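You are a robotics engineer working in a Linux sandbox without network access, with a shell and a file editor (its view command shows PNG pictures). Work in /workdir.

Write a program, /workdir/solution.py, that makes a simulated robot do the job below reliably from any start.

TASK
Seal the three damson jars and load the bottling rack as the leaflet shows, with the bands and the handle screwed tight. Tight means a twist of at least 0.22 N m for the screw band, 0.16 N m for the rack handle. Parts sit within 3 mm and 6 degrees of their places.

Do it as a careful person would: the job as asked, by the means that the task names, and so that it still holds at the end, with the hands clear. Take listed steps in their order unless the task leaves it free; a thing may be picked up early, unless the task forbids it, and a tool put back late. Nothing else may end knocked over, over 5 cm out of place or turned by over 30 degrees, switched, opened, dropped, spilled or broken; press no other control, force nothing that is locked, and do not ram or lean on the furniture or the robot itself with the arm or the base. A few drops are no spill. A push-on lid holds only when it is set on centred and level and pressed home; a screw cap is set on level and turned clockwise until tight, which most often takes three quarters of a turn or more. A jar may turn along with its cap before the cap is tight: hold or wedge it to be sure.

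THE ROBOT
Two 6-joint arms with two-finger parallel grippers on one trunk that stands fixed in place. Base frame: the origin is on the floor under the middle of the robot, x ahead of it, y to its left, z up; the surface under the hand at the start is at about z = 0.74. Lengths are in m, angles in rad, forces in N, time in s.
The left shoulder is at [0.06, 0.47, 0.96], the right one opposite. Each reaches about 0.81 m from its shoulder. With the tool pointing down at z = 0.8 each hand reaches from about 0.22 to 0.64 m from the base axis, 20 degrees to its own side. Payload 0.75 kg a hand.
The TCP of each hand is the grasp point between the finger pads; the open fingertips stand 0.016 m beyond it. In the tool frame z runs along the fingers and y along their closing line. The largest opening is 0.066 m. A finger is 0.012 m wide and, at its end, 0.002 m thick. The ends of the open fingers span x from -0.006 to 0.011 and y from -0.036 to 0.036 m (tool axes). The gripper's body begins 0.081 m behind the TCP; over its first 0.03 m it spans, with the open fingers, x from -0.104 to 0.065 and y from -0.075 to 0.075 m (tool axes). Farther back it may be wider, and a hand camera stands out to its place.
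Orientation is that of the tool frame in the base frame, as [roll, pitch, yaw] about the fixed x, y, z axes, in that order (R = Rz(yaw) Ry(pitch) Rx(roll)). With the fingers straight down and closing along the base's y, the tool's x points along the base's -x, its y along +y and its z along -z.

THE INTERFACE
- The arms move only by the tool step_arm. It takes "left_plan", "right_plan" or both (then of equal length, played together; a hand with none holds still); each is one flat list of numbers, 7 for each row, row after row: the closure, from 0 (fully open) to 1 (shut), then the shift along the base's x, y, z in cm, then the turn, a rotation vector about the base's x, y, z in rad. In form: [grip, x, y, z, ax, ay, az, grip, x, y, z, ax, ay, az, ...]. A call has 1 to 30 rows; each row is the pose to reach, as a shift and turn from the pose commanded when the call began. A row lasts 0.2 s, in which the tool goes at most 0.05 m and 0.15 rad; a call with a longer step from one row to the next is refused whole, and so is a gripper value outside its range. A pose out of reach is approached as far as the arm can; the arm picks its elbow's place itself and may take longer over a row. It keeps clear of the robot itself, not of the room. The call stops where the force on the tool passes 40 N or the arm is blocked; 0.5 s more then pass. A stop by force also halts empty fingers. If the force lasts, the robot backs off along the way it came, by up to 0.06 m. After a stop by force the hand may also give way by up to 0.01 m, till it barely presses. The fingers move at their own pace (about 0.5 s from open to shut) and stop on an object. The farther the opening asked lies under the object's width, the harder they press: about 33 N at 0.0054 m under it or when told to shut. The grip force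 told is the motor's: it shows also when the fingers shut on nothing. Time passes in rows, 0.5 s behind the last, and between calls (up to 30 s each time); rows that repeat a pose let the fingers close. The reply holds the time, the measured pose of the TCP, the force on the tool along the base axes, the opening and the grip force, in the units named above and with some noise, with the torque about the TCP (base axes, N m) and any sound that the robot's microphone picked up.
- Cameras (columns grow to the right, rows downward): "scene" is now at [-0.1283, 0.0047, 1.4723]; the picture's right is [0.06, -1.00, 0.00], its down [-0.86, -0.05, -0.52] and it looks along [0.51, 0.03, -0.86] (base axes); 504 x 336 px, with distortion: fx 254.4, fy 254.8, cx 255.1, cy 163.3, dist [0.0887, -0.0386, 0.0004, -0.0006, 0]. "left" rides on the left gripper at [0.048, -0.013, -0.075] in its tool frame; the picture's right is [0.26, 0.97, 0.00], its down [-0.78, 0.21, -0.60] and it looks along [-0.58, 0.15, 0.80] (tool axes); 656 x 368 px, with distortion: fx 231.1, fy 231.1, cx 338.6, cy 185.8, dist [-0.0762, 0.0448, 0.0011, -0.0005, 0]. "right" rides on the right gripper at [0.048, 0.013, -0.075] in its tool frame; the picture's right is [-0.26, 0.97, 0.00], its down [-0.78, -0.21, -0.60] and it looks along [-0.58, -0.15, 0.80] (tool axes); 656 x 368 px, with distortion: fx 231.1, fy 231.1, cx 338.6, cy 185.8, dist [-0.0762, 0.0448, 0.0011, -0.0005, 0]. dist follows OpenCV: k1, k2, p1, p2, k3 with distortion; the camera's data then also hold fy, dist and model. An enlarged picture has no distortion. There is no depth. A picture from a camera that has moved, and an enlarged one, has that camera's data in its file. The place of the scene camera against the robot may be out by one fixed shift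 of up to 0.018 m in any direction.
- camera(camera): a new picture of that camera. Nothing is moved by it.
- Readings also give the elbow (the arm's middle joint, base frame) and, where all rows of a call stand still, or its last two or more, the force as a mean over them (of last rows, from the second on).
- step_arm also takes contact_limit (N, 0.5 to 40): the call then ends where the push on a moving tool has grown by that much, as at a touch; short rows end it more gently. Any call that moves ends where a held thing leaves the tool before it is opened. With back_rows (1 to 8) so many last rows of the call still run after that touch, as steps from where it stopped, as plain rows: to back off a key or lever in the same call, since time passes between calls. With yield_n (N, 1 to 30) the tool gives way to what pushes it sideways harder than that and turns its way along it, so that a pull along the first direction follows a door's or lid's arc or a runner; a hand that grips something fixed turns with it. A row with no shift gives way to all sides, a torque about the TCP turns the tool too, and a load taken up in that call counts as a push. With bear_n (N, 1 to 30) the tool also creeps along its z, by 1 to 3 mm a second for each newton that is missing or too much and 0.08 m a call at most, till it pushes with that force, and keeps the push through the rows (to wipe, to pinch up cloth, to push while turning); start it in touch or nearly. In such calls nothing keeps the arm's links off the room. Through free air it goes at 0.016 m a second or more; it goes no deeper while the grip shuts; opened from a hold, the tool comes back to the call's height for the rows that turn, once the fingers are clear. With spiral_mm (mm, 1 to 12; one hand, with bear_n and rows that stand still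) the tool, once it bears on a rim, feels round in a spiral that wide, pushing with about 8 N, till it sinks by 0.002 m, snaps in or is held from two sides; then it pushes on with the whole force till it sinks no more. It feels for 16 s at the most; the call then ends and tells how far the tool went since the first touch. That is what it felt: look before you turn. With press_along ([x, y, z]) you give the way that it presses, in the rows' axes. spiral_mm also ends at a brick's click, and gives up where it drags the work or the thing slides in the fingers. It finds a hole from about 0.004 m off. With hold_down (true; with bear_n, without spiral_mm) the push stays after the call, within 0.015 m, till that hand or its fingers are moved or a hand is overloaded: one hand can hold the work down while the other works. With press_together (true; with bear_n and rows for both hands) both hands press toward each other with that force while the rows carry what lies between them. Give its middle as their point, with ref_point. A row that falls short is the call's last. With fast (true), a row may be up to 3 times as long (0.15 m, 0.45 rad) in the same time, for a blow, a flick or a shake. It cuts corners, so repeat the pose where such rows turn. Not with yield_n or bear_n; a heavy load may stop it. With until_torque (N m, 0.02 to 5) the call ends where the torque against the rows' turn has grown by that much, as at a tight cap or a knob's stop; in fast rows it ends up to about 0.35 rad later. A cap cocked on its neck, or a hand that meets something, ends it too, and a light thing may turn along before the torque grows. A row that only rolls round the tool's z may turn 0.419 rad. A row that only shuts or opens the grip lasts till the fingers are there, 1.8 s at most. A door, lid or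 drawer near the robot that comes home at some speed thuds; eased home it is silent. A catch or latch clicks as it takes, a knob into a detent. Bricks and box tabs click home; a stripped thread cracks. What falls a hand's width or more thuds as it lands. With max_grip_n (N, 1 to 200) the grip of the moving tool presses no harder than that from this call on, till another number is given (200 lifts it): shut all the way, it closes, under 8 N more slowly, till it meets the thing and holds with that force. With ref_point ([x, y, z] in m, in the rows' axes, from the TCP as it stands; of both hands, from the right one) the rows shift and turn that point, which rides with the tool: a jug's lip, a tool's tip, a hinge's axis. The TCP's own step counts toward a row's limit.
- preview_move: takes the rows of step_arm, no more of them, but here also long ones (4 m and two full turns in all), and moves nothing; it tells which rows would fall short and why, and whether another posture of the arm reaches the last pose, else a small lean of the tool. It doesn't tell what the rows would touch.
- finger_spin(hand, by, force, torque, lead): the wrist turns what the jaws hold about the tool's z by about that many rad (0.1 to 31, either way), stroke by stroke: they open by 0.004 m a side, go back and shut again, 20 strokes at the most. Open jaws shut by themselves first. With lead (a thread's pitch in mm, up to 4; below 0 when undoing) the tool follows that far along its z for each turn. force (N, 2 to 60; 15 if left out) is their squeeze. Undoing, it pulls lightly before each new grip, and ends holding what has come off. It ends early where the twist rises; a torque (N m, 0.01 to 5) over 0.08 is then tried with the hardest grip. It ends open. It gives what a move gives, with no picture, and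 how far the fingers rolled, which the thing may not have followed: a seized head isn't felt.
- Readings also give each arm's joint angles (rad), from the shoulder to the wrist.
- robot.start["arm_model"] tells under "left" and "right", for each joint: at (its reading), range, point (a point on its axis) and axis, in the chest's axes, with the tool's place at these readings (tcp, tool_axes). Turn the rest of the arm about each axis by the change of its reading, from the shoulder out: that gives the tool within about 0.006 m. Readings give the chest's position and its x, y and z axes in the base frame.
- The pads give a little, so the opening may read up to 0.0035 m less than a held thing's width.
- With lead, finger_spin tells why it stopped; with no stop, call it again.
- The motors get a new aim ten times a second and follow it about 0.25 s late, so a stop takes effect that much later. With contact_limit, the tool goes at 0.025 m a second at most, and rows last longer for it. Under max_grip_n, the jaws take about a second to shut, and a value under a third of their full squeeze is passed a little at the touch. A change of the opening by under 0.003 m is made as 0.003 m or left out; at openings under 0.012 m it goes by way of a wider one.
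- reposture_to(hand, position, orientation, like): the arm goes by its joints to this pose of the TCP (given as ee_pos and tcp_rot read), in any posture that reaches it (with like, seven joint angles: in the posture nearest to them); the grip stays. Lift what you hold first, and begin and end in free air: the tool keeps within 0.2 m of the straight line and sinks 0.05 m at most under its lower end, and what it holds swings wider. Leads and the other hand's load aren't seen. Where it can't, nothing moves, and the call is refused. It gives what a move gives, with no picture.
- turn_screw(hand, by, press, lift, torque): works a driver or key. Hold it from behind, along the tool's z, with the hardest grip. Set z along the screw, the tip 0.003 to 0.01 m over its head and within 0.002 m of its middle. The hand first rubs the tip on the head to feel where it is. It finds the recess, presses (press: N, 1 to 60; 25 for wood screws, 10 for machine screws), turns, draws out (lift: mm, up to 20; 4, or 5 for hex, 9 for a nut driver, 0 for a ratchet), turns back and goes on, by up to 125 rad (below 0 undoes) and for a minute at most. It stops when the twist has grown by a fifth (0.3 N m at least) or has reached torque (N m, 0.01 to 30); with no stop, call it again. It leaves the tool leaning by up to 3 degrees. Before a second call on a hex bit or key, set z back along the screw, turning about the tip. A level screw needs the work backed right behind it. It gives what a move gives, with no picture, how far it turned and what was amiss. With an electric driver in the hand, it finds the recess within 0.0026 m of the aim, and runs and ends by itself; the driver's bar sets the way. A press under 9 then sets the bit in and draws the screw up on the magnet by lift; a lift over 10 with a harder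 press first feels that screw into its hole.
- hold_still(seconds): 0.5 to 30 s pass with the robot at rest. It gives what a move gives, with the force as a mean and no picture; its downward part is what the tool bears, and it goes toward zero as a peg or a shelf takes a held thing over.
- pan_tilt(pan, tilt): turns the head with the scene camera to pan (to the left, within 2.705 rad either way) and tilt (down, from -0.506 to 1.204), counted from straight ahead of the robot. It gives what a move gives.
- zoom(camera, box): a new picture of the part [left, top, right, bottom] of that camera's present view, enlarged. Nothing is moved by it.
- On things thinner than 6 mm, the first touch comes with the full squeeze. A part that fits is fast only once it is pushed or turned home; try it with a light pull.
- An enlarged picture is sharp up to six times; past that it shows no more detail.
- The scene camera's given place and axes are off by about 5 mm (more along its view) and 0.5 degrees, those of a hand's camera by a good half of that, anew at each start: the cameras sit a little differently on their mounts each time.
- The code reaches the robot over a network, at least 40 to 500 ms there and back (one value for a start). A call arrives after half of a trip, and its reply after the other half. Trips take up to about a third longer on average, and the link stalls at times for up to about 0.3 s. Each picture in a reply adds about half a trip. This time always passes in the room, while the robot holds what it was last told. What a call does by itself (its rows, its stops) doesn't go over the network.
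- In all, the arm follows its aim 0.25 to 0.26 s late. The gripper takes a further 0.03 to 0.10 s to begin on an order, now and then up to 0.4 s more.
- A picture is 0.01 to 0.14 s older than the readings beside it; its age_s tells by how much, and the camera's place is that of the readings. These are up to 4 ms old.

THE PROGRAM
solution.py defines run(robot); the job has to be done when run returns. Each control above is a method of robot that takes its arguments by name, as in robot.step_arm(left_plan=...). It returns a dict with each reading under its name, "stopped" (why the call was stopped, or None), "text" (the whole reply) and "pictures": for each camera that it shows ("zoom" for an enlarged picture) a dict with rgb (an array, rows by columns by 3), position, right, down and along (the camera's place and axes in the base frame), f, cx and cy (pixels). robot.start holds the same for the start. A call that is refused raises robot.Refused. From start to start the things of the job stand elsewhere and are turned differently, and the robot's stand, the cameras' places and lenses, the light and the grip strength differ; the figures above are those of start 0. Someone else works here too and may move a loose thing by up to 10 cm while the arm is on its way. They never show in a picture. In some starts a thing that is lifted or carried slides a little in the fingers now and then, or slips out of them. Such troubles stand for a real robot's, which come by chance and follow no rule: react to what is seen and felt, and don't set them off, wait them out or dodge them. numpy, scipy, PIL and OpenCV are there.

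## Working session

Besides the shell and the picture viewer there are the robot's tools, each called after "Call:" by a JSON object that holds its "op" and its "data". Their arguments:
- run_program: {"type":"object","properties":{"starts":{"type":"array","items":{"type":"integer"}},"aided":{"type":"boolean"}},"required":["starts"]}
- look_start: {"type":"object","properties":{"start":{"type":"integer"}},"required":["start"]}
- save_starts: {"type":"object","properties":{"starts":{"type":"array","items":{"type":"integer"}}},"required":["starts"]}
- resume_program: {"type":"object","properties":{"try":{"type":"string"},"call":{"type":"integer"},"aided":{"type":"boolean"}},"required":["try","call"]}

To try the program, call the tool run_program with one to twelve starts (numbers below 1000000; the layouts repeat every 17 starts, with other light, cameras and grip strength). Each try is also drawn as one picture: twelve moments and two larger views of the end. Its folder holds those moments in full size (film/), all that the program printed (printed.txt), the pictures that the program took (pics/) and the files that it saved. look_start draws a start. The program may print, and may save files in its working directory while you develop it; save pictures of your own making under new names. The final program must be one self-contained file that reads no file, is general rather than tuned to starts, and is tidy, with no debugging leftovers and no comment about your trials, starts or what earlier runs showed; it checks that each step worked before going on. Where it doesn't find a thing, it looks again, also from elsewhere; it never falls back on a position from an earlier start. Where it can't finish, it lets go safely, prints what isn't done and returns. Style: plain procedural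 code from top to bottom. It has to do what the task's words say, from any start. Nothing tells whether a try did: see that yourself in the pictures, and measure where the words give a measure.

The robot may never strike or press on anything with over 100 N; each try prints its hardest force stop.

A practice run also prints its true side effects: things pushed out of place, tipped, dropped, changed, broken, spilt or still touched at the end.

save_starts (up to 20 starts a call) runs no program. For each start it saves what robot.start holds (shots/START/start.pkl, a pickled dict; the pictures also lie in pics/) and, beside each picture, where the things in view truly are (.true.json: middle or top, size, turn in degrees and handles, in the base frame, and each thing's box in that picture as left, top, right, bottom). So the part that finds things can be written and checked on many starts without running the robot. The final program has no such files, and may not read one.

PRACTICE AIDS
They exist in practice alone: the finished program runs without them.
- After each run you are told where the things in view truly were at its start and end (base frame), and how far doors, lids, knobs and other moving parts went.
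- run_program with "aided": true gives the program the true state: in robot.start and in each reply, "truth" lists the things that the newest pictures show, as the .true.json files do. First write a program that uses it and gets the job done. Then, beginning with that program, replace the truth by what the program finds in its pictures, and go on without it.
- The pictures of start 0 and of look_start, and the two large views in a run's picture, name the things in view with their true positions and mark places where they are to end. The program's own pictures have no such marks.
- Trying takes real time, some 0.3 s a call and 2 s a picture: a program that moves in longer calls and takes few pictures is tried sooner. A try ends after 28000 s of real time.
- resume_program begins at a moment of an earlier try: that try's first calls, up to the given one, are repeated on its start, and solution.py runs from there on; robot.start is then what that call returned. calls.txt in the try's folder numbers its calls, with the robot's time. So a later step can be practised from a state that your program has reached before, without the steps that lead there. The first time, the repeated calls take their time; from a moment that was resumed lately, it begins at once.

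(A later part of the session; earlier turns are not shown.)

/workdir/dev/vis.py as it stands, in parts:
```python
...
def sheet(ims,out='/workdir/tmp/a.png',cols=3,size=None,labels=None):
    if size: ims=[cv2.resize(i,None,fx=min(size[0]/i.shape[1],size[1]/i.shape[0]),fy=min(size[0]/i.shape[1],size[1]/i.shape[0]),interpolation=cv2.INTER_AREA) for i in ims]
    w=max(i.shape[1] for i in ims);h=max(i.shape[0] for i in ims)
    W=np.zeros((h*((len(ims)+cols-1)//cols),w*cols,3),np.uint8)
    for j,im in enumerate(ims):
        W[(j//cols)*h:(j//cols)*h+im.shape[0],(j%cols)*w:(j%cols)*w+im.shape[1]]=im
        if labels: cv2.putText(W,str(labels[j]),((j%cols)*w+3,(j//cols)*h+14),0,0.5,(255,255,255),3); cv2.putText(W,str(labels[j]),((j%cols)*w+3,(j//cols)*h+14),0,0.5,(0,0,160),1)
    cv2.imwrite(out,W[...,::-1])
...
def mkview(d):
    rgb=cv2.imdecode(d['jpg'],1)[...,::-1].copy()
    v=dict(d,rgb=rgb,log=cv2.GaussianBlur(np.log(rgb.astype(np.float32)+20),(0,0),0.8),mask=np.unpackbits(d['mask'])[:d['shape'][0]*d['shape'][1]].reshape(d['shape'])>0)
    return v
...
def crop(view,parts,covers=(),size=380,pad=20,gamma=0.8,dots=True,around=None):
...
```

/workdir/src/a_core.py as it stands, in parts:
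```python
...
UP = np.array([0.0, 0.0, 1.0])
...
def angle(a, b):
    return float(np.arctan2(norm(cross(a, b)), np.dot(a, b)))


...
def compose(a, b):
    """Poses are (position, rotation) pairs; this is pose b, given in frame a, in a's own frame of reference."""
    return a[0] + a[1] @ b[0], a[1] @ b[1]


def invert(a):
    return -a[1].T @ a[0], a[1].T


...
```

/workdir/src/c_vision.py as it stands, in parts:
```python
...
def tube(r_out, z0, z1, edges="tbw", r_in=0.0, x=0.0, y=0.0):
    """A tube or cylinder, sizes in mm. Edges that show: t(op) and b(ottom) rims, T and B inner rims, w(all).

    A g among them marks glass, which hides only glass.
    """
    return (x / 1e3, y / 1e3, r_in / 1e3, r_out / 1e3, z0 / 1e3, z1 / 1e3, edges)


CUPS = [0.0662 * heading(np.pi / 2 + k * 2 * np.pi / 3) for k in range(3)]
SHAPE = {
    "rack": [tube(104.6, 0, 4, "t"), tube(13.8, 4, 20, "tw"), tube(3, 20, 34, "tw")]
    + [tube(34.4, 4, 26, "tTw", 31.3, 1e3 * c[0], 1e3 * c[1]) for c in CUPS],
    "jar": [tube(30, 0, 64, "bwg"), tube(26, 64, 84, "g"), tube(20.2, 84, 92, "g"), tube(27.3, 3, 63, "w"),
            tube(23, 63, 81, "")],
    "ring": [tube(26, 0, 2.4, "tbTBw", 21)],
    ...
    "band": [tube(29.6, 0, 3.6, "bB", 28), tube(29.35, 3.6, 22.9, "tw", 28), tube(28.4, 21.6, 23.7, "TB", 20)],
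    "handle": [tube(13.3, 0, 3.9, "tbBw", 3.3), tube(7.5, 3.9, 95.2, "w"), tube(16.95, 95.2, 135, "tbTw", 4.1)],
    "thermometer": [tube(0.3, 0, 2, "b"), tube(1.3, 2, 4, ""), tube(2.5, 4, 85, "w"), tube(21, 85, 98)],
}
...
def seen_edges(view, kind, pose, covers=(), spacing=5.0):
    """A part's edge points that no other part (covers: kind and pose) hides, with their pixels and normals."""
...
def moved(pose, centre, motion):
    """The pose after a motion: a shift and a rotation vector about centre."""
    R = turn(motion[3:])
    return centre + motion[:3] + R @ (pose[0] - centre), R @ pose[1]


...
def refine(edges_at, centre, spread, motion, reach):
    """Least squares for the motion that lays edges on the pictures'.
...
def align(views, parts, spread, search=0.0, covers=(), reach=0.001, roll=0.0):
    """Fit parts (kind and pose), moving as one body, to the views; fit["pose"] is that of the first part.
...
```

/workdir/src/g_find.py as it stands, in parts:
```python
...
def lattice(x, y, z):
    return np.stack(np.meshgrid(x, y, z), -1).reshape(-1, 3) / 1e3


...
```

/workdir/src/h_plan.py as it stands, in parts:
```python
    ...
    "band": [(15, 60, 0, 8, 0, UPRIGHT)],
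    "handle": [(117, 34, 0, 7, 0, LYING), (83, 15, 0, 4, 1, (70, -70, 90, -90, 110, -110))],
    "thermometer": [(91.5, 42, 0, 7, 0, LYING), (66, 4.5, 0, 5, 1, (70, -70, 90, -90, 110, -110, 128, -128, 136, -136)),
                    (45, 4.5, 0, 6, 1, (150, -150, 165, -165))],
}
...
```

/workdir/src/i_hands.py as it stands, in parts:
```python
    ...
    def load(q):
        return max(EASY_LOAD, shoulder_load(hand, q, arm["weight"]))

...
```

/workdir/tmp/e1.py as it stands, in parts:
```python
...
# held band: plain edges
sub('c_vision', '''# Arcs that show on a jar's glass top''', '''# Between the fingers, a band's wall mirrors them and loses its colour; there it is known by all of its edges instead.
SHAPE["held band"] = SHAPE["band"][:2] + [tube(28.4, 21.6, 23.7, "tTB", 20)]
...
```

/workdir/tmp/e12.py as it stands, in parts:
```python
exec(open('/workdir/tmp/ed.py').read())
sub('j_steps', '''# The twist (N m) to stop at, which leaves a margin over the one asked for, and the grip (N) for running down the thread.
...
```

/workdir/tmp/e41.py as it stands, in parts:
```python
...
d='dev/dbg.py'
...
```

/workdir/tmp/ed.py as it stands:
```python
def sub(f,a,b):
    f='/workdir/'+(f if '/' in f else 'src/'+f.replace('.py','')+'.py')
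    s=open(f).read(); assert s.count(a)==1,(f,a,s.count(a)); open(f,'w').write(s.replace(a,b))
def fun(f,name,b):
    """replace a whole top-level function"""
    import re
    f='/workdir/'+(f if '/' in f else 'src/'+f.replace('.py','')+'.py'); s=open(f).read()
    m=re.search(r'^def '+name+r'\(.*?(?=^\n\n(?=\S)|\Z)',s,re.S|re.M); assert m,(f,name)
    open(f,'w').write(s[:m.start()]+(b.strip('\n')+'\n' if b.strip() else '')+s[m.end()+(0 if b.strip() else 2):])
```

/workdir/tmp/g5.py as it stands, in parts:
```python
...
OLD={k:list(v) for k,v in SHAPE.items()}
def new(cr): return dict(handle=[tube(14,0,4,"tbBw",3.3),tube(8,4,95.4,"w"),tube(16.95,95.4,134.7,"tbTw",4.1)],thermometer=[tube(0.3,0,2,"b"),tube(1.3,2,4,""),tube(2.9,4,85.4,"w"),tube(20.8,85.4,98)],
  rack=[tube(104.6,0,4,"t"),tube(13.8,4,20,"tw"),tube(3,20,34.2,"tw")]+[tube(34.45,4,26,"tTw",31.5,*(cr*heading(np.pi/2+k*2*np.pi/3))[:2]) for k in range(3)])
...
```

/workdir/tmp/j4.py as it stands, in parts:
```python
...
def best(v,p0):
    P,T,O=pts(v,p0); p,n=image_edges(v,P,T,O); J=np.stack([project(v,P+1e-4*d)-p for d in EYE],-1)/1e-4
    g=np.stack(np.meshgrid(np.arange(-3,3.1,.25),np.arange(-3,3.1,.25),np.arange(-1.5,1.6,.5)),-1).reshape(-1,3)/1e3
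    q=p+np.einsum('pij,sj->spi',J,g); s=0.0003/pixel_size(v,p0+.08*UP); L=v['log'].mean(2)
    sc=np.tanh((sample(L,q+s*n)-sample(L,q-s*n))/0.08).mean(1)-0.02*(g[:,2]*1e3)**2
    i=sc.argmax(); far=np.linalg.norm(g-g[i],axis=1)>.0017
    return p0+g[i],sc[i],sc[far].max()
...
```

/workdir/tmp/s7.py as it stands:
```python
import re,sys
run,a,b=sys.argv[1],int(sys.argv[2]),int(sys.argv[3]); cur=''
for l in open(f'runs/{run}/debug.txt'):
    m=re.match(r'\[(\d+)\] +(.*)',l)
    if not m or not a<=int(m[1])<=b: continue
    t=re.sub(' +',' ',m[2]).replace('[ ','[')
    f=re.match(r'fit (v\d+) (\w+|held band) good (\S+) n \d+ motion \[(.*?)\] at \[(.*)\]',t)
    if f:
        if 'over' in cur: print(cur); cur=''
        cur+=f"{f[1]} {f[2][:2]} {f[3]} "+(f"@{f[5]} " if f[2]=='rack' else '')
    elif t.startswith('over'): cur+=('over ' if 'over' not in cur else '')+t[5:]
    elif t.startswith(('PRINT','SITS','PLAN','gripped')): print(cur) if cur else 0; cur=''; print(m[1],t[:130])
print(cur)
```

View /workdir/tmp/a.png

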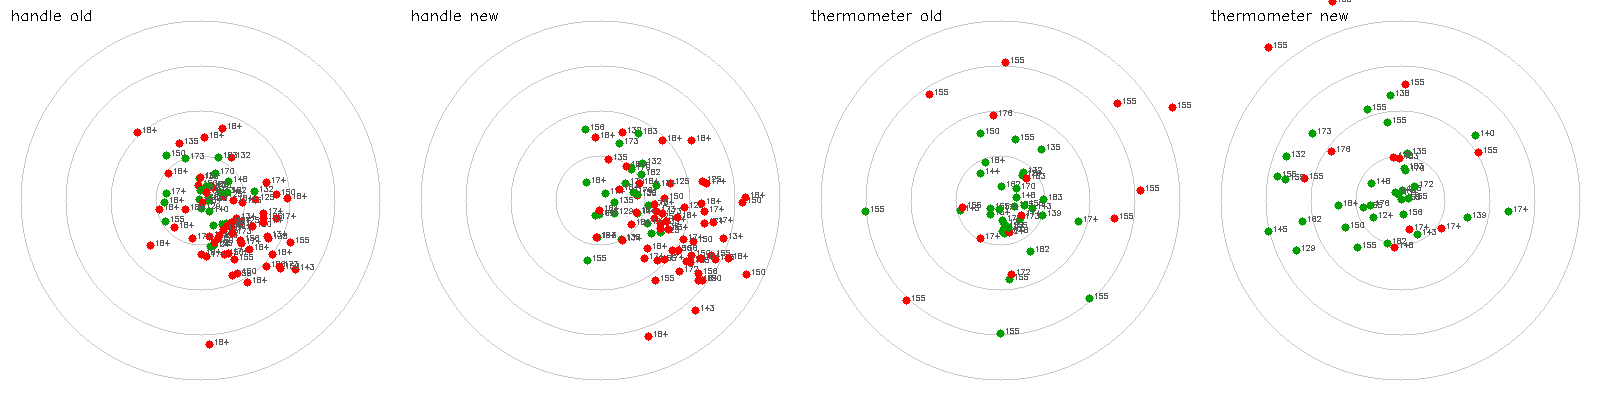

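```bash
cd /workdir && cat > tmp/g7.py <<'E'
exec(open('/workdir/tmp/g5.py').read().split('rows=[]')[0])
ims=[];lab=[]; seen=set()
for o in pickle.load(open('tmp/close.pkl','rb')):
    if o['kind']!=kind or o['run'] in seen or o['run'][-3:] not in sys.argv[2].split(','): continue
    seen.add(o['run']); a,d=o['a'],o['d']; va,v=mkview(a),mkview(d)
    for S in (OLD,new(66.0)):
        SHAPE.update(S)
        F=[f for f in a['fits'] if f['parts'][0][0]==kind]; best={'fit':{'good':-1}}
        for f in F: best=f if f['fit']['good']>best['fit']['good']+0.07 else best
        h=align([va],[(kind,best['fit']['pose'])],[0.003]*3+[0.06]*3,0.0,best['covers'],0.001)
        pose=compose(d['tool'],compose(invert(a['tool']),h['pose'])); pad=d['tool'][0]+d['tool'][1]@np.array([0,0,0.008])
        fit=refine(lambda m:[(v,None)+seen_edges(v,kind,moved(pose,pad,m),best['covers'])],pad,[0.0001]*3+[0.01]*3,np.zeros(6),0.0008)
        p=moved(pose,pad,fit['motion'])
        ims.append(crop(v,[(kind,p)],best['covers'],390,5,around=p[0]+lattice([-7,7],[-7,7],[-2,22]))); lab.append(o['run'][-3:]+' %.2f t%.1f'%(fit['good'],np.degrees(angle(p[1][:,2],UP))))
sheet(ims,cols=4,labels=lab)
E
python3 tmp/g7.py thermometer 145,132,174,138,140,162
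```

```text
(no output)
```

View /workdir/tmp/a.png

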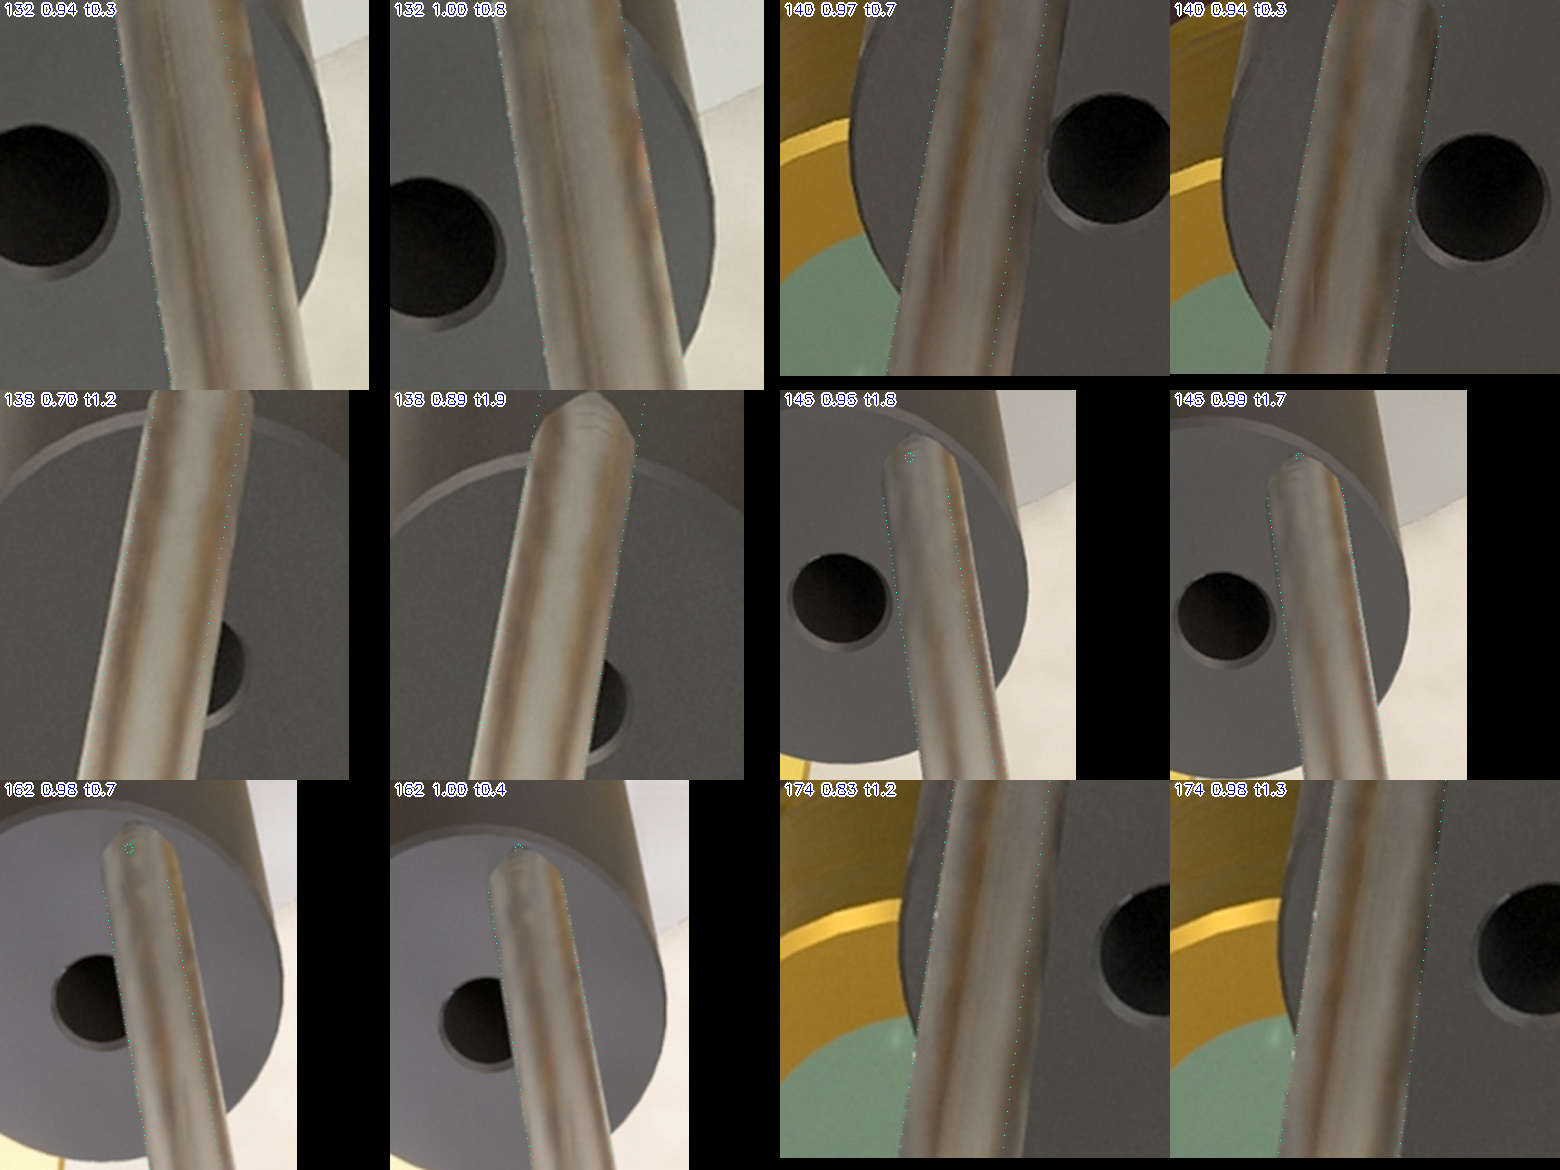

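```bash
cd /workdir && python3 - <<'E'
exec(open('/workdir/tmp/ed.py').read())
sub('c_vision','CUPS = [0.0662 *','CUPS = [0.066 *')
sub('c_vision','tube(3, 20, 34, "tw")]','tube(3, 20, 34.2, "tw")]')
sub('c_vision','tube(34.4, 4, 26, "tTw", 31.3,','tube(34.45, 4, 26, "tTw", 31.5,')
sub('c_vision','[tube(13.3, 0, 3.9, "tbBw", 3.3), tube(7.5, 3.9, 95.2, "w"), tube(16.95, 95.2, 135, "tbTw", 4.1)]','[tube(14, 0, 4, "tbBw", 3.3), tube(8, 4, 95.4, "w"), tube(16.95, 95.4, 134.7, "tbTw", 4.1)]')
sub('c_vision','tube(2.5, 4, 85, "w"), tube(21, 85, 98)]','tube(2.9, 4, 85.4, "w"), tube(20.8, 85.4, 98)]')
sub('h_plan','(83, 15, 0, 4, 1,','(83, 16, 0, 4, 1,')
sub('h_plan','(66, 4.5, 0, 5, 1,','(66, 5.5, 0, 5, 1,')
sub('h_plan','(45, 4.5, 0, 6, 1,','(45, 5.5, 0, 6, 1,')
E
grep -n "88.3\|0\.0133\|13\.3\|0\.0169\|\b78\b" src/*.py | cut -c1-200; n=$(grep -n "PLAN thermometer.*-> 3" runs/039_start155/debug.txt | head -1 | sed 's/.*\[\([0-9]*\)\] PLAN.*/\1/'); python3 tmp/s7.py 039_start155 $n 3000 | cut -c1-260
```

```text
src/c_vision.py:26:JAR_ARCS = [(20.0, 84.3, 0, 50, -1), (23.2, 80.7, 0, 150, 1), (26.7, 78.0, 0, 90, 1), (26.4, 80.4, 0, 30, -1),
src/g_find.py:12:         "thermometer": (0, 55, 67, 78, 92, 106, 125, 145, 163, 180)}
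src/h_plan.py:9:LYING = (0, 10, 20, 30, 35, -35, 45, -45, 55, -55, 65, -65, 78, -78, 90, -90, 110, -110)
src/h_plan.py:159:    tilts = {"handle": (0, 88.3), "thermometer": (78, 90, 180)}.get(kind, (0,))
v173 th 0.89 
1279 PLAN thermometer [496, 420, 754] tilt 79 err [2.9, 1.2, 1.8] t78 left lean 35 w 0.042 -> 3
v174 th 0.78 v175 th 0.72 
1289 gripped thermometer [495, 418, 753] tilt 79 err [0.6, -0.3, -0.2] t78 width 0.0403 force 24.1 off [0.8 0.5 0.1] moved [0.3 -0.1 0.
v176 th 0.73 v176 ra 0.85 @423.6 90.2 757.1 v176 ha 0.96 v177 ha 0.97 over [0.5 -0.8 90.1][-0.3 -0.4 81.9][-0.1 -3.3 -0.1]
v178 th 0.90 v179 th 0.75 v179 ra 0.77 @423.7 90. 756.8 v179 ha 0.96 v180 ha 0.94 over [0.8 -0.7 89.8][-0.7 -0.5 80.6][1. -2.6 -0.1]
v181 th 0.88 v182 th 0.74 v182 ra 0.85 @423.5 90.6 757.1 v182 ha 0.99 v183 ha 0.97 over [2.2 -0.4 89.9][2.7 -0.4 84.4][3.4 -1.4 84.4]
v184 th 0.76 v184 ra 0.77 @423.4 90.4 757.3 v184 ha 0.96 v185 ha 0.97 over [0.6 1.4 89.6][0.1 1.3 82.3][-0. -2.3 0.1]
v186 th 0.86 v187 th 0.72 v187 ra 0.78 @423.4 91.1 757.6 v187 ha 0.97 v188 ha 0.97 over [-1.1 -0.1 89.7][-0.7 -0.2 84.3][0.1 -1.1 84.4]
v189 th 0.73 v189 ra 0.77 @424. 90. 756.7 v189 ha 0.92 v190 ha 0.97 over [0.5 -2.1 89.7][-0.2 -1.3 80.7][0.3 -2.7 -0.3]
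v191 th 0.84 v192 th 0.70 v192 ra 0.72 @423.5 90.5 757.1 v192 ha 0.92 v193 ha 0.98 over [3.6 -0. 90. ][2.9 0.3 84.2][2.7 -0.6 84.2]
v194 th 0.71 v194 ra 0.86 @423.6 90.2 757.1 v194 ha 0.97 v195 ha 0.97 over [2.9 2. 90.1][2.5 2.2 84.3][2.4 1.8 84.4]
v196 th 0.70 v196 ra 0.90 @423.7 90.2 757.  v196 ha 0.93 v197 ha 0.96 over [0.6 2.7 89.6][-0.1 3.2 84.4][-0. 2.6 84.3]
v198 th 0.75 v198 ra 0.85 @423.8 90.4 756.7 v198 ha 0.97 v199 ha 0.98 over [-1.4 2. 90.6][-1.6 2.4 85.1][-2.1 1.7 85.1]
v200 th 0.70 v200 ra 0.80 @422.5 89.9 757.5 v200 ha 0.93 v201 ha 0.98 over [-3. -0.4 89.8][-3. -0.1 82. ][-0.8 -2. 0.7]
v202 th 0.87 v203 th 0.69 v203 ra 0.97 @423.1 89.7 757.3 v203 ha 0.93 v204 ha 0.98 over [-1.4 -2.1 90. ][-2.4 -2.3 84.1][-2.3 -2.7 84. ]
v205 th 0.67 v205 ra 0.89 @424.1 89.8 756.6 v205 ha 0.92 v206 ha 0.96 over [0.1 -3.2 89.3][-0.1 -2.7 82.1][1.3 -4.4 -0.8]
v207 th 0.84 v208 th 0.74 v208 ra 0.85 @423.4 90.6 757.3 v208 ha 0.93 v209 ha 0.98 over [2.8 -2.4 90.9][1.3 -2. 81.9][1.3 -3.1 -0.2]
v210 th 0.81 
1458 PRINT Trying again: the thermometer does not go into its place.
v211 th 0.70 v212 th 0.69 v213 ra 0.77 @417.6 90.8 758.6 v213 th 0.77 
1484 PLAN thermometer [491, 419, 753] tilt 79 err [2.4, -0.6, 0.8] t78 left lean 30 w 0.042 -> 3
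v214 th 0.76 v215 th 0.75 
1492 gripped thermometer [491, 419, 752] tilt 79 err [1.7, -0.5, -0.5] t78 width 0.0403 force 23.9 off [0.2 0.3 0.5] moved [-0. -0. 0.3
v216 th 0.71 v216 ra 0.91 @424. 90.6 756.9 v216 ha 0.97 v217 ha 0.97 over [-0. -0.4 90.7][-0.4 -0. 82.2][0.4 -2.7 0.2]
v218 th 0.91 v219 ra 0.81 @420.5 91.2 756.4 v219 th 0.81 
1513 SITS True thermometer [-0.6 1.3 0.5] tilt 1.7 thermometer:[419, 95, 859] y94 t0 
1514 PRINT done jjjHBBBlllrrrt t 2722.5 real 3965 cpu 209 pictures 220
```

```bash
cd /workdir && cat src/g_cups.py src/g_find.py
```

```text
# ---------------------------------------------------------------- the places in the rack

STEPS = ("jar", "ring", "lid", "band", "handle", "thermometer")
FLAT = ("ring", "lid", "band")
LONG = ("handle", "thermometer")
PLACES = CUPS + [np.zeros(3)]
# What a part sits on, how high over that part's foot, how deep it goes over or into it, and how far it screws down.
BASE = {"jar": "rack", "ring": "jar", "lid": "ring", "band": "lid", "handle": "rack", "thermometer": "handle"}
SEAT = {"jar": 0.004, "ring": 0.084, "lid": 0.0028, "band": -0.0062, "handle": 0.024, "thermometer": 0.05}
DEPTH = {"jar": 0.022, "ring": 0.008, "lid": 0.0055, "band": 0.017, "handle": 0.01, "thermometer": 0.085}
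THREAD = {"band": 0.0048, "handle": 0.0035}


def loose(*kinds):
    return [part for part in WORLD["parts"] if not part.get("done") and (part["kind"] in kinds or not kinds)]


def stack(place):
    """The parts that are in a cup (0, 1, 2) or on the stud (3), from the bottom up."""
    return sorted((part for part in WORLD["parts"] if part.get("place") == place), key=lambda part: STEPS.index(part["kind"]))


def open_places(kind):
    """The places that are ready for a part of this kind."""
    places, below = ((3,), LONG.index(kind)) if kind in LONG else ((0, 1, 2), STEPS.index(kind))
    return [place for place in places if len(stack(place)) == below]


def base_of(kind, place):
    return WORLD["rack"] if BASE[kind] == "rack" else next(part for part in stack(place) if part["kind"] == BASE[kind])


def seat_of(kind, place):
    """The pose in which a part is put in a place."""
    p, R = base_of(kind, place)["pose"]
    return p + R @ (SEAT[kind] * UP + (PLACES[place] if BASE[kind] == "rack" else 0)), EYE


def levelled(pose):
    return np.r_[pose[0][:2], TABLE], rz(np.arctan2(pose[1][1, 0], pose[1][0, 0]))


def move_rack(pose):
    """Take the rack to have this pose, and all that is in it to be in its place."""
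    WORLD["rack"]["pose"] = pose
    for place in range(len(PLACES)):
        for part in stack(place):
            sunk = THREAD[part["kind"]] if part.get("tight") else 0.0
            part["pose"] = seat_of(part["kind"], place)[0] - sunk * UP, pose[1]


def forget(part):
    WORLD["parts"] = [other for other in WORLD["parts"] if other is not part]


def others_than(*skip):
    """Kind and pose of the parts that are not in a hand, but for these."""
    return [(part["kind"], part["pose"]) for part in WORLD["parts"]
            if not part.get("hand") and not any(part is other for other in skip)]


# ---------------------------------------------------------------- finding things on the table

COUNT = {"jar": 3, "handle": 1, "band": 3, "lid": 3, "ring": 3, "thermometer": 1}
# What gives a part away: how high up its axis that lies (mm), its radius (mm), the least share of that disc that shows
# it, and how far (mm) the part may then be from there.
CLUE = {"rack": (20, 70, 0.05, 50), "jar": (46, 28, 0.2, 32), "handle": (115, 17, 0.4, 14), "band": (11, 28, 0.1, 24),
        "lid": (5, 24, 0.15, 22), "ring": (1, 26, 0.05, 24), "thermometer": (70, 30, 0.04, 38)}
# The tilts (degrees) in which those may lie that do not simply stand.
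TILTS = {"ring": (0, 15, 30, 45, 60, 75), "handle": (0, 70, 80, 90, 100, 110),
         "thermometer": (0, 55, 67, 78, 92, 106, 125, 145, 163, 180)}


def mask_robot(view):
    """Mask what the robot's deck and arms cover."""
    rows, cols = view["mask"].shape
    u, v = (np.arange(cols) - view["cx"]) / view["fx"], (np.arange(rows)[:, None] - view["cy"]) / view["fy"]
    eye, R = view["pose"]
    ahead, down = R[0, 0] * u + R[0, 1] * v + R[0, 2], -(R[2, 0] * u + R[2, 1] * v + R[2, 2])
    edge = DECK[0][0] + DECK[1] + 0.004
    for z in (edge[2], TABLE):
        view["mask"] |= (eye[0] - edge[0]) * down + (eye[2] - z) * ahead < 0
    mask = np.uint8(view["mask"])
    for hand in () if "tool" in view else SIDE:
        for *centre, radius in arm_spheres(hand, ARM[hand]["q"], tool_spheres(hand)):
            pixel = np.clip(project(view, centre), -9e3, 9e3).astype(int).tolist()
            cv2.circle(mask, pixel, int((1.2 * radius + 0.015) / pixel_size(view, np.array(centre))), 1, -1)
    view["mask"] = mask > 0


def colours(view):
    """For each thing that has a colour of its own, where the view shows it; the table, cooler than wood, is the measure."""
    if "colours" not in view:
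        pixels = project(view, table_grid(0.01))
        bare = in_view(dict(view, mask=view["mask"] | silhouette(view, others_than(), 0.003)), pixels)
        table = sample(view["log"], pixels)[bare if bare.sum() > 10 else in_view(view, pixels)]
        warmth = table[:, 0] - table[:, 2]
        table = np.median(table[np.abs(warmth - np.sort(warmth)[len(warmth) // 4]) < 0.1], axis=0)
        r, g, b = np.moveaxis(view["log"] - table, 2, 0)
        red, yellow, dark = r - g, g - b, r + g + b < -2.4
        view["colours"] = {"ring": (red > 0.45) & (yellow > 0.15), "band": (red < 0.35) & (yellow > 0.52),
                           "lid": (red < -0.12) & (red - 0.6 * yellow < -0.14) & ~dark,
                           "jar": dark & (red - yellow > 0.08) & (yellow < 0.1),
                           "handle": dark & (red - yellow < 0.08) & (yellow < 0.1),
                           "wood": (red > 0.1) & (red < 0.4) & (yellow > 0.16) & (yellow < 0.5)}
    return view["colours"]


def silhouette(view, parts, grow=0.0):
    """The pixels that the parts (kind and pose) cover, with a margin in m."""
    mask = np.zeros(view["mask"].shape, np.uint8)
    circle = np.array([heading(a) for a in np.arange(16) * np.pi / 8])
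    for kind, (p, R) in parts:
        for x, y, r_in, r_out, z0, z1, _ in SHAPE[kind]:
            rims = p + np.vstack([[x, y, z] + (r_out + grow) * circle for z in (z0 - grow, z1 + grow)]) @ R.T
            if ((rims - view["pose"][0]) @ view["pose"][1][:, 2]).min() > 0.02:
                cv2.fillConvexPoly(mask, cv2.convexHull(np.clip(project(view, rims), -9e3, 9e3).astype(np.int32)), 1)
    return mask > 0


def known(*kinds):
    return [(part["kind"], part["pose"]) for part in WORLD["parts"] if part["kind"] in kinds and not part.get("hand")]


def lattice(x, y, z):
    return np.stack(np.meshgrid(x, y, z), -1).reshape(-1, 3) / 1e3


def scan(view, evidence, on, off, yaws, ahead=0.0):
    """The place and turn on the table where a thing's points `on` see most evidence and `off` least, and how well."""
    points, weights = np.vstack([on, off]), np.r_[np.full(len(on), 1 / len(on)), np.full(len(off), -1 / len(off))]
    places = table_grid(0.01).reshape(-1, 3) + [ahead, 0, 0]
    for blur in (6, 2):
        image, tried = cv2.GaussianBlur(np.float32(evidence & ~view["mask"]), (0, 0), blur), []
        for yaw in yaws:
            scores = sample(image, project(view, places[:, None] + points @ rz(yaw).T)) @ weights
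            tried.append((scores.max(), yaw, places[scores.argmax()]))
        score, yaw, place = max(tried, key=lambda trial: trial[0])
        places = place + lattice(np.arange(-14, 15, 2), np.arange(-14, 15, 2), 0)
        yaws = yaw + np.radians(np.arange(-8, 8.1, 1))
    return (place, rz(yaw)), score


def boxes(pose, *spans):
    """Boxes (pose and half size) from their corners in mm in a thing's frame."""
    return [(compose(pose, (np.add(low, high) / 2e3, EYE)), np.subtract(high, low) / 2e3) for low, high in spans]


def mask_leaflet(view):
    """Mask the leaflet, whose drawings look like parts, but not the jars that stand in front of it."""
    for (p, R), half in WORLD["boxes"].get("leaflet", ())[:1]:
        face = p + (half + 0.004) * lattice(-1e3, [-1e3, 1e3], np.linspace(-1e3, 1e3, 9)) @ R.T
        face = face[(face - view["pose"][0]) @ view["pose"][1][:, 2] > 0.02]
        if len(face):
            hull = cv2.convexHull(np.clip(project(view, face), -9e3, 9e3).astype(np.int32))
            sheet = cv2.fillConvexPoly(np.zeros(view["mask"].shape, np.uint8), hull, 1) > 0
            n = int(0.01 / pixel_size(view, p)) | 1
            dark = np.uint8(colours(view)["jar"] | colours(view)["handle"])
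            blobs = cv2.connectedComponents(cv2.morphologyEx(dark, cv2.MORPH_OPEN, np.ones((n, n), np.uint8)))[1]
            standing = np.uint8(np.isin(blobs, blobs[~sheet & (blobs > 0)]))
            view["mask"] |= sheet & (cv2.dilate(standing, np.ones((3 * n, 3 * n), np.uint8)) == 0)


def find_leaflet(view):
    """The leaflet leans back from its lower edge and is known by its printed frames."""
    lean, across = ry(np.radians(28)), np.linspace(-190, 190, 14)
    on = np.vstack([lattice(0, across, [8, 99]), lattice(0, [-206, 0, 206], [25, 50, 75, 125])])
    off = np.vstack([lattice(0, across, -14), lattice(0, [-226, -180, -30, 30, 180, 226], [30, 55])])
    edges = np.linalg.norm(edge_field(view, None, 1.0), axis=2) > 0.2
    pose, score = scan(view, edges, on @ lean.T, off @ lean.T, np.radians(np.arange(-24, 25, 3)), 0.25)
    if score > 0.3:
        WORLD["boxes"]["leaflet"] = boxes((pose[0], pose[1] @ lean), ((-2, -212, 0), (12, 212, 300))) \
            + boxes(pose, ((60, -212, 0), (200, 212, 110)))


def find_stands(view):
    """The wooden rest of the rings, and the wooden block with its peg and its socket."""
    wood = colours(view)["wood"] | colours(view)["ring"]
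    for name, half, top, socket, others in (
            ("ring rest", 125, 10, np.zeros((0, 3)), [((-125, -12, 0), (125, 12, 18))]),
            ("peg block", 80, 20, lattice(50, [-5, 5], [55, 68]), [((39, -11, 0), (61, 11, 70)), ((-50, -5, 0), (-40, 5, 32))])):
        rims = [np.vstack([lattice(np.linspace(-half - out, half + out, 8), [-30 - out, 30 + out], [0, top]),
                           lattice([-half - out, half + out], [-10, 10], [0, top])]) for out in (-3, 4)]
        yaws = np.radians(np.arange(0, 360 if len(socket) else 180, 10))
        pose, score = scan(view, wood, np.vstack([rims[0], socket]), rims[1], yaws)
        if score > 0.25:
            WORLD["boxes"][name] = boxes(pose, ((-half, -30, 0), (half, 30, top)), *others)
            rim = project(view, pose[0] + rims[1] @ pose[1].T).astype(np.int32)
            wood = cv2.fillConvexPoly(np.uint8(wood), cv2.convexHull(rim), 0) > 0


def unexplained(view):
    """The view without the coloured things and the edges of all that is known: what is left is bare metal."""
    coloured = np.uint8(sum(colours(view)[kind] for kind in ("ring", "band", "lid", "wood")) > 0)
    mask = cv2.erode(coloured, np.ones((5, 5), np.uint8))
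    for kind, pose in known("rack", "lid", "ring"):
        for pixel in seen_edges(view, kind, pose, spacing=2.0)[1]:
            cv2.circle(mask, np.clip(pixel, -9e3, 9e3).astype(int).tolist(), 3, 1, -1)
    plain = {key: value for key, value in view.items() if isinstance(key, str)}
    return dict(plain, mask=view["mask"] | (mask > 0) | silhouette(view, known("jar", "handle", "band"), 0.002))


def clues(view, kind):
    """Places that look as if a part of this kind, not known yet, might be there; the best first."""
    along, radius, least, reach = np.array(CLUE[kind]) / [1e3, 1e3, 1, 1e3]
    if kind in colours(view):
        others = known("jar", "band", "handle") if kind == "handle" else known(kind)
        evidence = np.float32(colours(view)[kind] & ~silhouette(view, others, 0.004))
    else:
        evidence = np.linalg.norm(edge_field(view, None, 1.5), axis=2)
    grid = table_grid(0.002, min(along, radius))
    pixels = project(view, grid)
    share = cv2.GaussianBlur(sample(evidence, pixels) * in_view(view, pixels), (0, 0), 0.6 * radius / 0.002)
    places = []
    while share.max() > least and len(places) < (10 if kind in colours(view) else 24):
        row, col = np.unravel_index(share.argmax(), share.shape)
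        cv2.circle(share, (int(col), int(row)), int(max(1.2 * reach, 1.4 * radius) / 0.002), 0, -1)
        places.append(grid[row, col])
    return places


def attitudes(kind):
    """The turns of a part that are worth trying."""
    if kind == "rack":
        return [rz(a) for a in np.radians(np.arange(0, 120, 8))]
    step = np.radians(30 if kind == "ring" else 10)
    return [rz(a) @ ry(tilt) for tilt in np.radians(TILTS.get(kind, (0,)))
            for a in np.linspace(0, 2 * np.pi, max(1, round(2 * np.pi * np.sin(tilt) ** 0.5 / step - 0.2)), endpoint=False)]


def resting(kind, R):
    """The height of a part's foot when it rests on the table, turned by R."""
    return TABLE - min(z * R[2, 2] - r * norm(R[:2, 2]) for _, _, _, r, z0, z1, _ in SHAPE[kind] for z in (z0, z1))


def best_shift(views, kind, pose, shifts, stride, covers):
    """The best match (score, pose) of a part after one of the shifts, which are a stride (m) apart."""
    score = 0
    for view in views:
        pixels = max(1.0, stride / pixel_size(view, middle(kind, pose)))
        score += match_shifts(view, [(kind, pose)], shifts, float(f"{pixels:.1g}"), covers, 1.3 * max(pixels, 3.0))
    return score.max() / len(views), shifted(pose, shifts[score.argmax()])


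def hunt(views, kind, place, reach, lifts, covers):
    """Try a part in all attitudes round a place, this high (mm) over resting; gives the matches, the best first."""
    steps, found = np.linspace(-1e3 * reach, 1e3 * reach, 19), []
    shifts, ray = lattice(steps, steps, lifts), unit(place - views[0]["pose"][0])
    for R in attitudes(kind):
        clue = R[:, 2] * CLUE[kind][0] / 1e3
        foot = place + ray * (resting(kind, R) + clue[2] - place[2]) / ray[2] - clue
        score, pose = best_shift(views, kind, (foot, R), shifts, reach / 9, covers)
        found.append((score * (0.4 + norm(cross(ray, R[:, 2])) if kind == "thermometer" else 1), pose))
    return sorted(found, key=lambda match: -match[0])


def polish(views, kind, pose, reach, sway, covers):
    """Fit a part that may be off by reach (m) and may lean by sway (rad) in any direction."""
    while reach > 0.0012:
        steps, leans = np.linspace(-1e3 * reach, 1e3 * reach, 9), np.linspace(-1e3 * sway, 1e3 * sway, 5)
        poses = [moved(pose, middle(kind, pose), np.r_[0, 0, 0, pose[1] @ lean]) for lean in lattice(leans, leans, 0)]
        pose = max((best_shift(views, kind, pose, lattice(steps, steps, steps), reach / 4, covers) for pose in poses),
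                   key=lambda match: match[0])[1]
        reach, sway = 0.5 * reach, 0.5 * sway
    return align(views, [(kind, pose)], [0.003] * 3 + [0.05] * 3, 0.0, covers)


def quality(views, kind, fit, covers):
    """How convincing a fit is: the share of its edges that are found, less for the wrong colours inside them."""
    shares = []
    for view in views:
        inside = silhouette(view, [(kind, fit["pose"])]) & ~view["mask"]
        if kind in colours(view):
            inside &= ~silhouette(view, covers)
            shares.append(colours(view)[kind][inside].sum() / (inside.sum() + 1) / (0.2 if kind in ("ring", "handle") else 0.4))
        else:
            shares.append(1.25 - 2 * sum(colour[inside].sum() for colour in colours(view).values()) / (inside.sum() + 1))
    axis = fit["pose"][1][:, 2]
    if kind == "ring":
        facing = max(abs(unit(fit["centre"] - view["pose"][0]) @ axis) for view in views)
        shares = np.minimum(shares, min(facing / 0.3, 0.9 + 0.1 * axis[2] ** 8))
    return fit["good"] * min(1.0, np.mean(shares), fit["count"] / 40)


def candidates(view, kind):
    """Fits of a part to the view wherever it may be, the most convincing first."""
    covers = known("jar", "handle", "band", "thermometer") if kind in FLAT else known("jar")
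    searched = unexplained(view) if kind == "thermometer" else view
    matches = [match for place in clues(searched, kind)
               for match in hunt([searched], kind, place, CLUE[kind][3] / 1e3, [0.0], covers)[:3]]
    if kind not in colours(view):
        matches = sorted(matches, key=lambda match: -match[0])[:15]
    height, sway = (0.004, 0.1) if kind in TILTS else (0.012, 0.03) if kind == "rack" else (0.0003, 0.002)
    spread = [0.01, 0.01, height, sway, sway, 0.1]
    fits = [align([view], [(kind, pose)], spread, 0.0, covers, CLUE[kind][3] / 1e4) for _, pose in matches]
    for fit in fits:
        fit["quality"] = quality([view], kind, fit, covers)
    return sorted(fits, key=lambda fit: -fit["quality"])


def plumbed(kind, pose):
    """A jar that seems to lean a little stands upright."""
    return (middle(kind, pose) - HEIGHT[kind] / 2 * UP, EYE) if kind == "jar" and pose[1][2, 2] > 0.96 else pose


def inspect(part):
    """Look at a part that may lie in any way from two sides; tells whether it is there."""
    kind, views = part["kind"], []
    target = middle(kind, part["pose"])
    choices = [(hand, q, unit(camera_pose(hand, q)[0] - target)) for hand in SIDE if ARM[hand]["held"] is None
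               for q in viewpoints(hand, target, 0.25, 0.115)]
    for _ in range(2 if choices else 0):
        hand, q, way = min(choices, key=lambda c: posture_cost(c[1]) - 2 * c[2][2] - sum(
            6 * min(0.7, angle(c[2], view["pose"][0] - target)) + (view["hand"] == c[0]) for view in views))
        park(OTHER[hand])
        travel(hand, q)
        views.append(hand_view(hand, target + 1e3 * (HEIGHT[kind] / 2 + 0.04) * lattice([-1, 1], [-1, 1], 0)))
        mask_robot(views[-1])
    if not views:
        return False
    covers = [(other, pose) for other, pose in others_than(part) if other != "ring"]
    clue = part["pose"][0] + part["pose"][1][:, 2] * CLUE[kind][0] / 1e3
    poses = [part["pose"]] + [pose for _, pose in hunt(views, kind, clue, 0.027, np.arange(0, 41, 4), covers)[:4]]
    fits = [polish(views, kind, pose, 0.007, 0.3 if kind in FLAT else 0.12, covers) for pose in poses]
    score, fit = max(((quality(views, kind, fit, covers), fit) for fit in fits), key=lambda pair: pair[0])
    part["pose"] = plumbed(kind, fit["pose"])
    return score > WORLD["strictness"] * (0.3 if kind in ("jar", "band") else 0.4)


def missing(kind):
    return COUNT[kind] - sum(part["kind"] == kind for part in WORLD["parts"])


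def laid_flat(view, pose):
    """A level ring lies on its rest or else on the table, which settles how far along the line of sight it is."""
    ray = pose[0] - view["pose"][0]
    high, low = (pose[0] + ray * (TABLE + z - pose[0][2]) / ray[2] for z in (0.018, 0.0))
    return high if gap_to_boxes(np.r_[high, 0][None], "ring rest") < 0.012 else low, EYE


def at_open_seat(view, kind, centre):
    """Whether what the view shows at this point may rather be a part that sits in a place thought to be empty."""
    eye = view["pose"][0]
    return any(norm(cross(unit(centre - eye), middle(kind, seat_of(kind, place)) - eye)) < 0.025 for place in open_places(kind))


def gather(view, wary):
    """Add the missing parts that this view shows; when wary, even those that should simply stand are inspected."""
    for kind in [kind for kind in COUNT if missing(kind)]:
        tried = [middle(kind, pose) for _, pose in known(kind)]
        for fit in candidates(view, kind):
            new = all(norm(fit["centre"] - centre) > 1.4 * RADIUS[kind] for centre in tried)
            likely = fit["quality"] > WORLD["strictness"] * (0.5 if kind in ("ring", "thermometer") else 0.33)
            if missing(kind) and new and likely and not at_open_seat(view, kind, fit["centre"]):
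                part = {"kind": kind, "pose": fit["pose"]}
                WORLD["parts"].append(part)
                tried.append(fit["centre"])
                if kind == "ring" and abs(fit["pose"][1][2, 2]) > 0.995 and not wary:
                    part["pose"] = laid_flat(view, fit["pose"])
                elif (wary or kind in TILTS) and not inspect(part):
                    forget(part)


def sweep():
    """Views from the hands over all of the table, beginning where the robot's deck hides it from the head."""
    for x in (0.27, 0.44, 0.61):
        for hand, y in (("left", 0.5), ("left", 0.22), ("right", -0.08), ("right", -0.38)):
            target = np.array([x, y, TABLE])
            choices = viewpoints(hand, target, 0.32, 0.15, 400)
            if choices:
                park(OTHER[hand])
                travel(hand, min(choices, key=lambda q: norm(turn_of(tool_pose(hand, q)[1] @ DOWN.T) * [1, 0.6, 1.5])))
                view = hand_view(hand, target + lattice([-100, 100], [-150, 150], 0))
                mask_robot(view)
                mask_leaflet(view)
                yield view


def table_view():
    view = scene_view()
    view["pose"] = compose(WORLD.get("head error", (np.zeros(3), EYE)), view["pose"])
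    mask_robot(view)
    WORLD["boxes"].pop("leaflet", None)
    find_leaflet(view)
    mask_leaflet(view)
    return view


def find_rack(view):
    """The rack's pose, from this view or else from the hands."""
    for view in itertools.chain([view], sweep()):
        fits = candidates(view, "rack")
        if fits and fits[0]["quality"] > (0.4 if "rack" in WORLD else 0.5):
            return levelled(fits[0]["pose"])
    raise RuntimeError("the rack is not found")


def get_bearings():
    """Find the rack, and by it learn the errors of both arms and of the head's camera."""
    WORLD["parts"], sightings = [], []
    WORLD["rack"] = rack = {"kind": "rack", "pose": find_rack(table_view()), "done": True}
    WORLD["parts"].append(rack)
    for hand in SIDE:
        calibrate_arm(hand, sightings)
    view = scene_view()
    mask_robot(view)
    fit = align([view], [("rack", rack["pose"])], [0.015] * 3 + [0.009] * 3, 0.04, reach=0.003)
    if fit["good"] < 0.5:
        raise RuntimeError("the head does not see the rack where the hands did")
    WORLD["head error"] = compose(rack["pose"], invert(fit["pose"]))


def gone(view, part):
    """Whether a loose part is plainly no longer where it was."""
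    kind, covers = part["kind"], others_than(part)
    shown = in_view(view, seen_edges(view, kind, part["pose"], covers)[1]).sum()
    fit = align([view], [(kind, part["pose"])], [0.005, 0.005, 0.0003] + [0.01] * 3, 0.008, covers)
    seen = quality([view], kind, fit, covers) > 0.35 and norm(fit["motion"][:3]) < 0.009
    return not seen and shown > 0.6 * len(seen_edges(view, kind, part["pose"])[1])


def survey(wary):
    """See from the head where the rack is, which parts have gone and where the missing ones are; gives that view."""
    view, rack = table_view(), WORLD["rack"]
    move_rack(levelled(rack["pose"]))
    fit = align([view], [("rack", rack["pose"])], [0.005, 0.005, 0.001, 0.002, 0.002, 0.03], 0.015, others_than(rack))
    if fit["good"] < 0.45:
        p, R = find_rack(view)
        move_rack((p, max((R @ rz(k * 2 * np.pi / 3) for k in range(3)), key=lambda R: R[:, 0] @ rack["pose"][1][:, 0])))
    elif norm(fit["motion"][:2]) > 0.003:
        move_rack(levelled(fit["pose"]))
    find_stands(view)
    for part in loose():
        if at_open_seat(view, part["kind"], middle(part["kind"], part["pose"])) or gone(view, part):
            forget(part)
    gather(view, wary)
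    return view


def search_table(wary):
    """Look with the hands for the parts that are still missing, and note how far the table is known to reach.

    After a search in vain, the next one settles for poorer matches.
    """
    for view in sweep() if any(missing(kind) for kind in COUNT) else ():
        gather(view, wary)
        if not any(missing(kind) for kind in COUNT):
            break
    WORLD["strictness"] = max(0.5, 0.8 * WORLD["strictness"]) if any(missing(kind) for kind in COUNT) else 1.0
    feet = [middle(*part) for part in others_than()] + [box[0][0] for spans in WORLD["boxes"].values() for box in spans]
    WORLD["table"] = cv2.convexHull(np.float32([*WORLD.get("table", ()), *np.array(feet)[:, :2]])).reshape(-1, 2)
```

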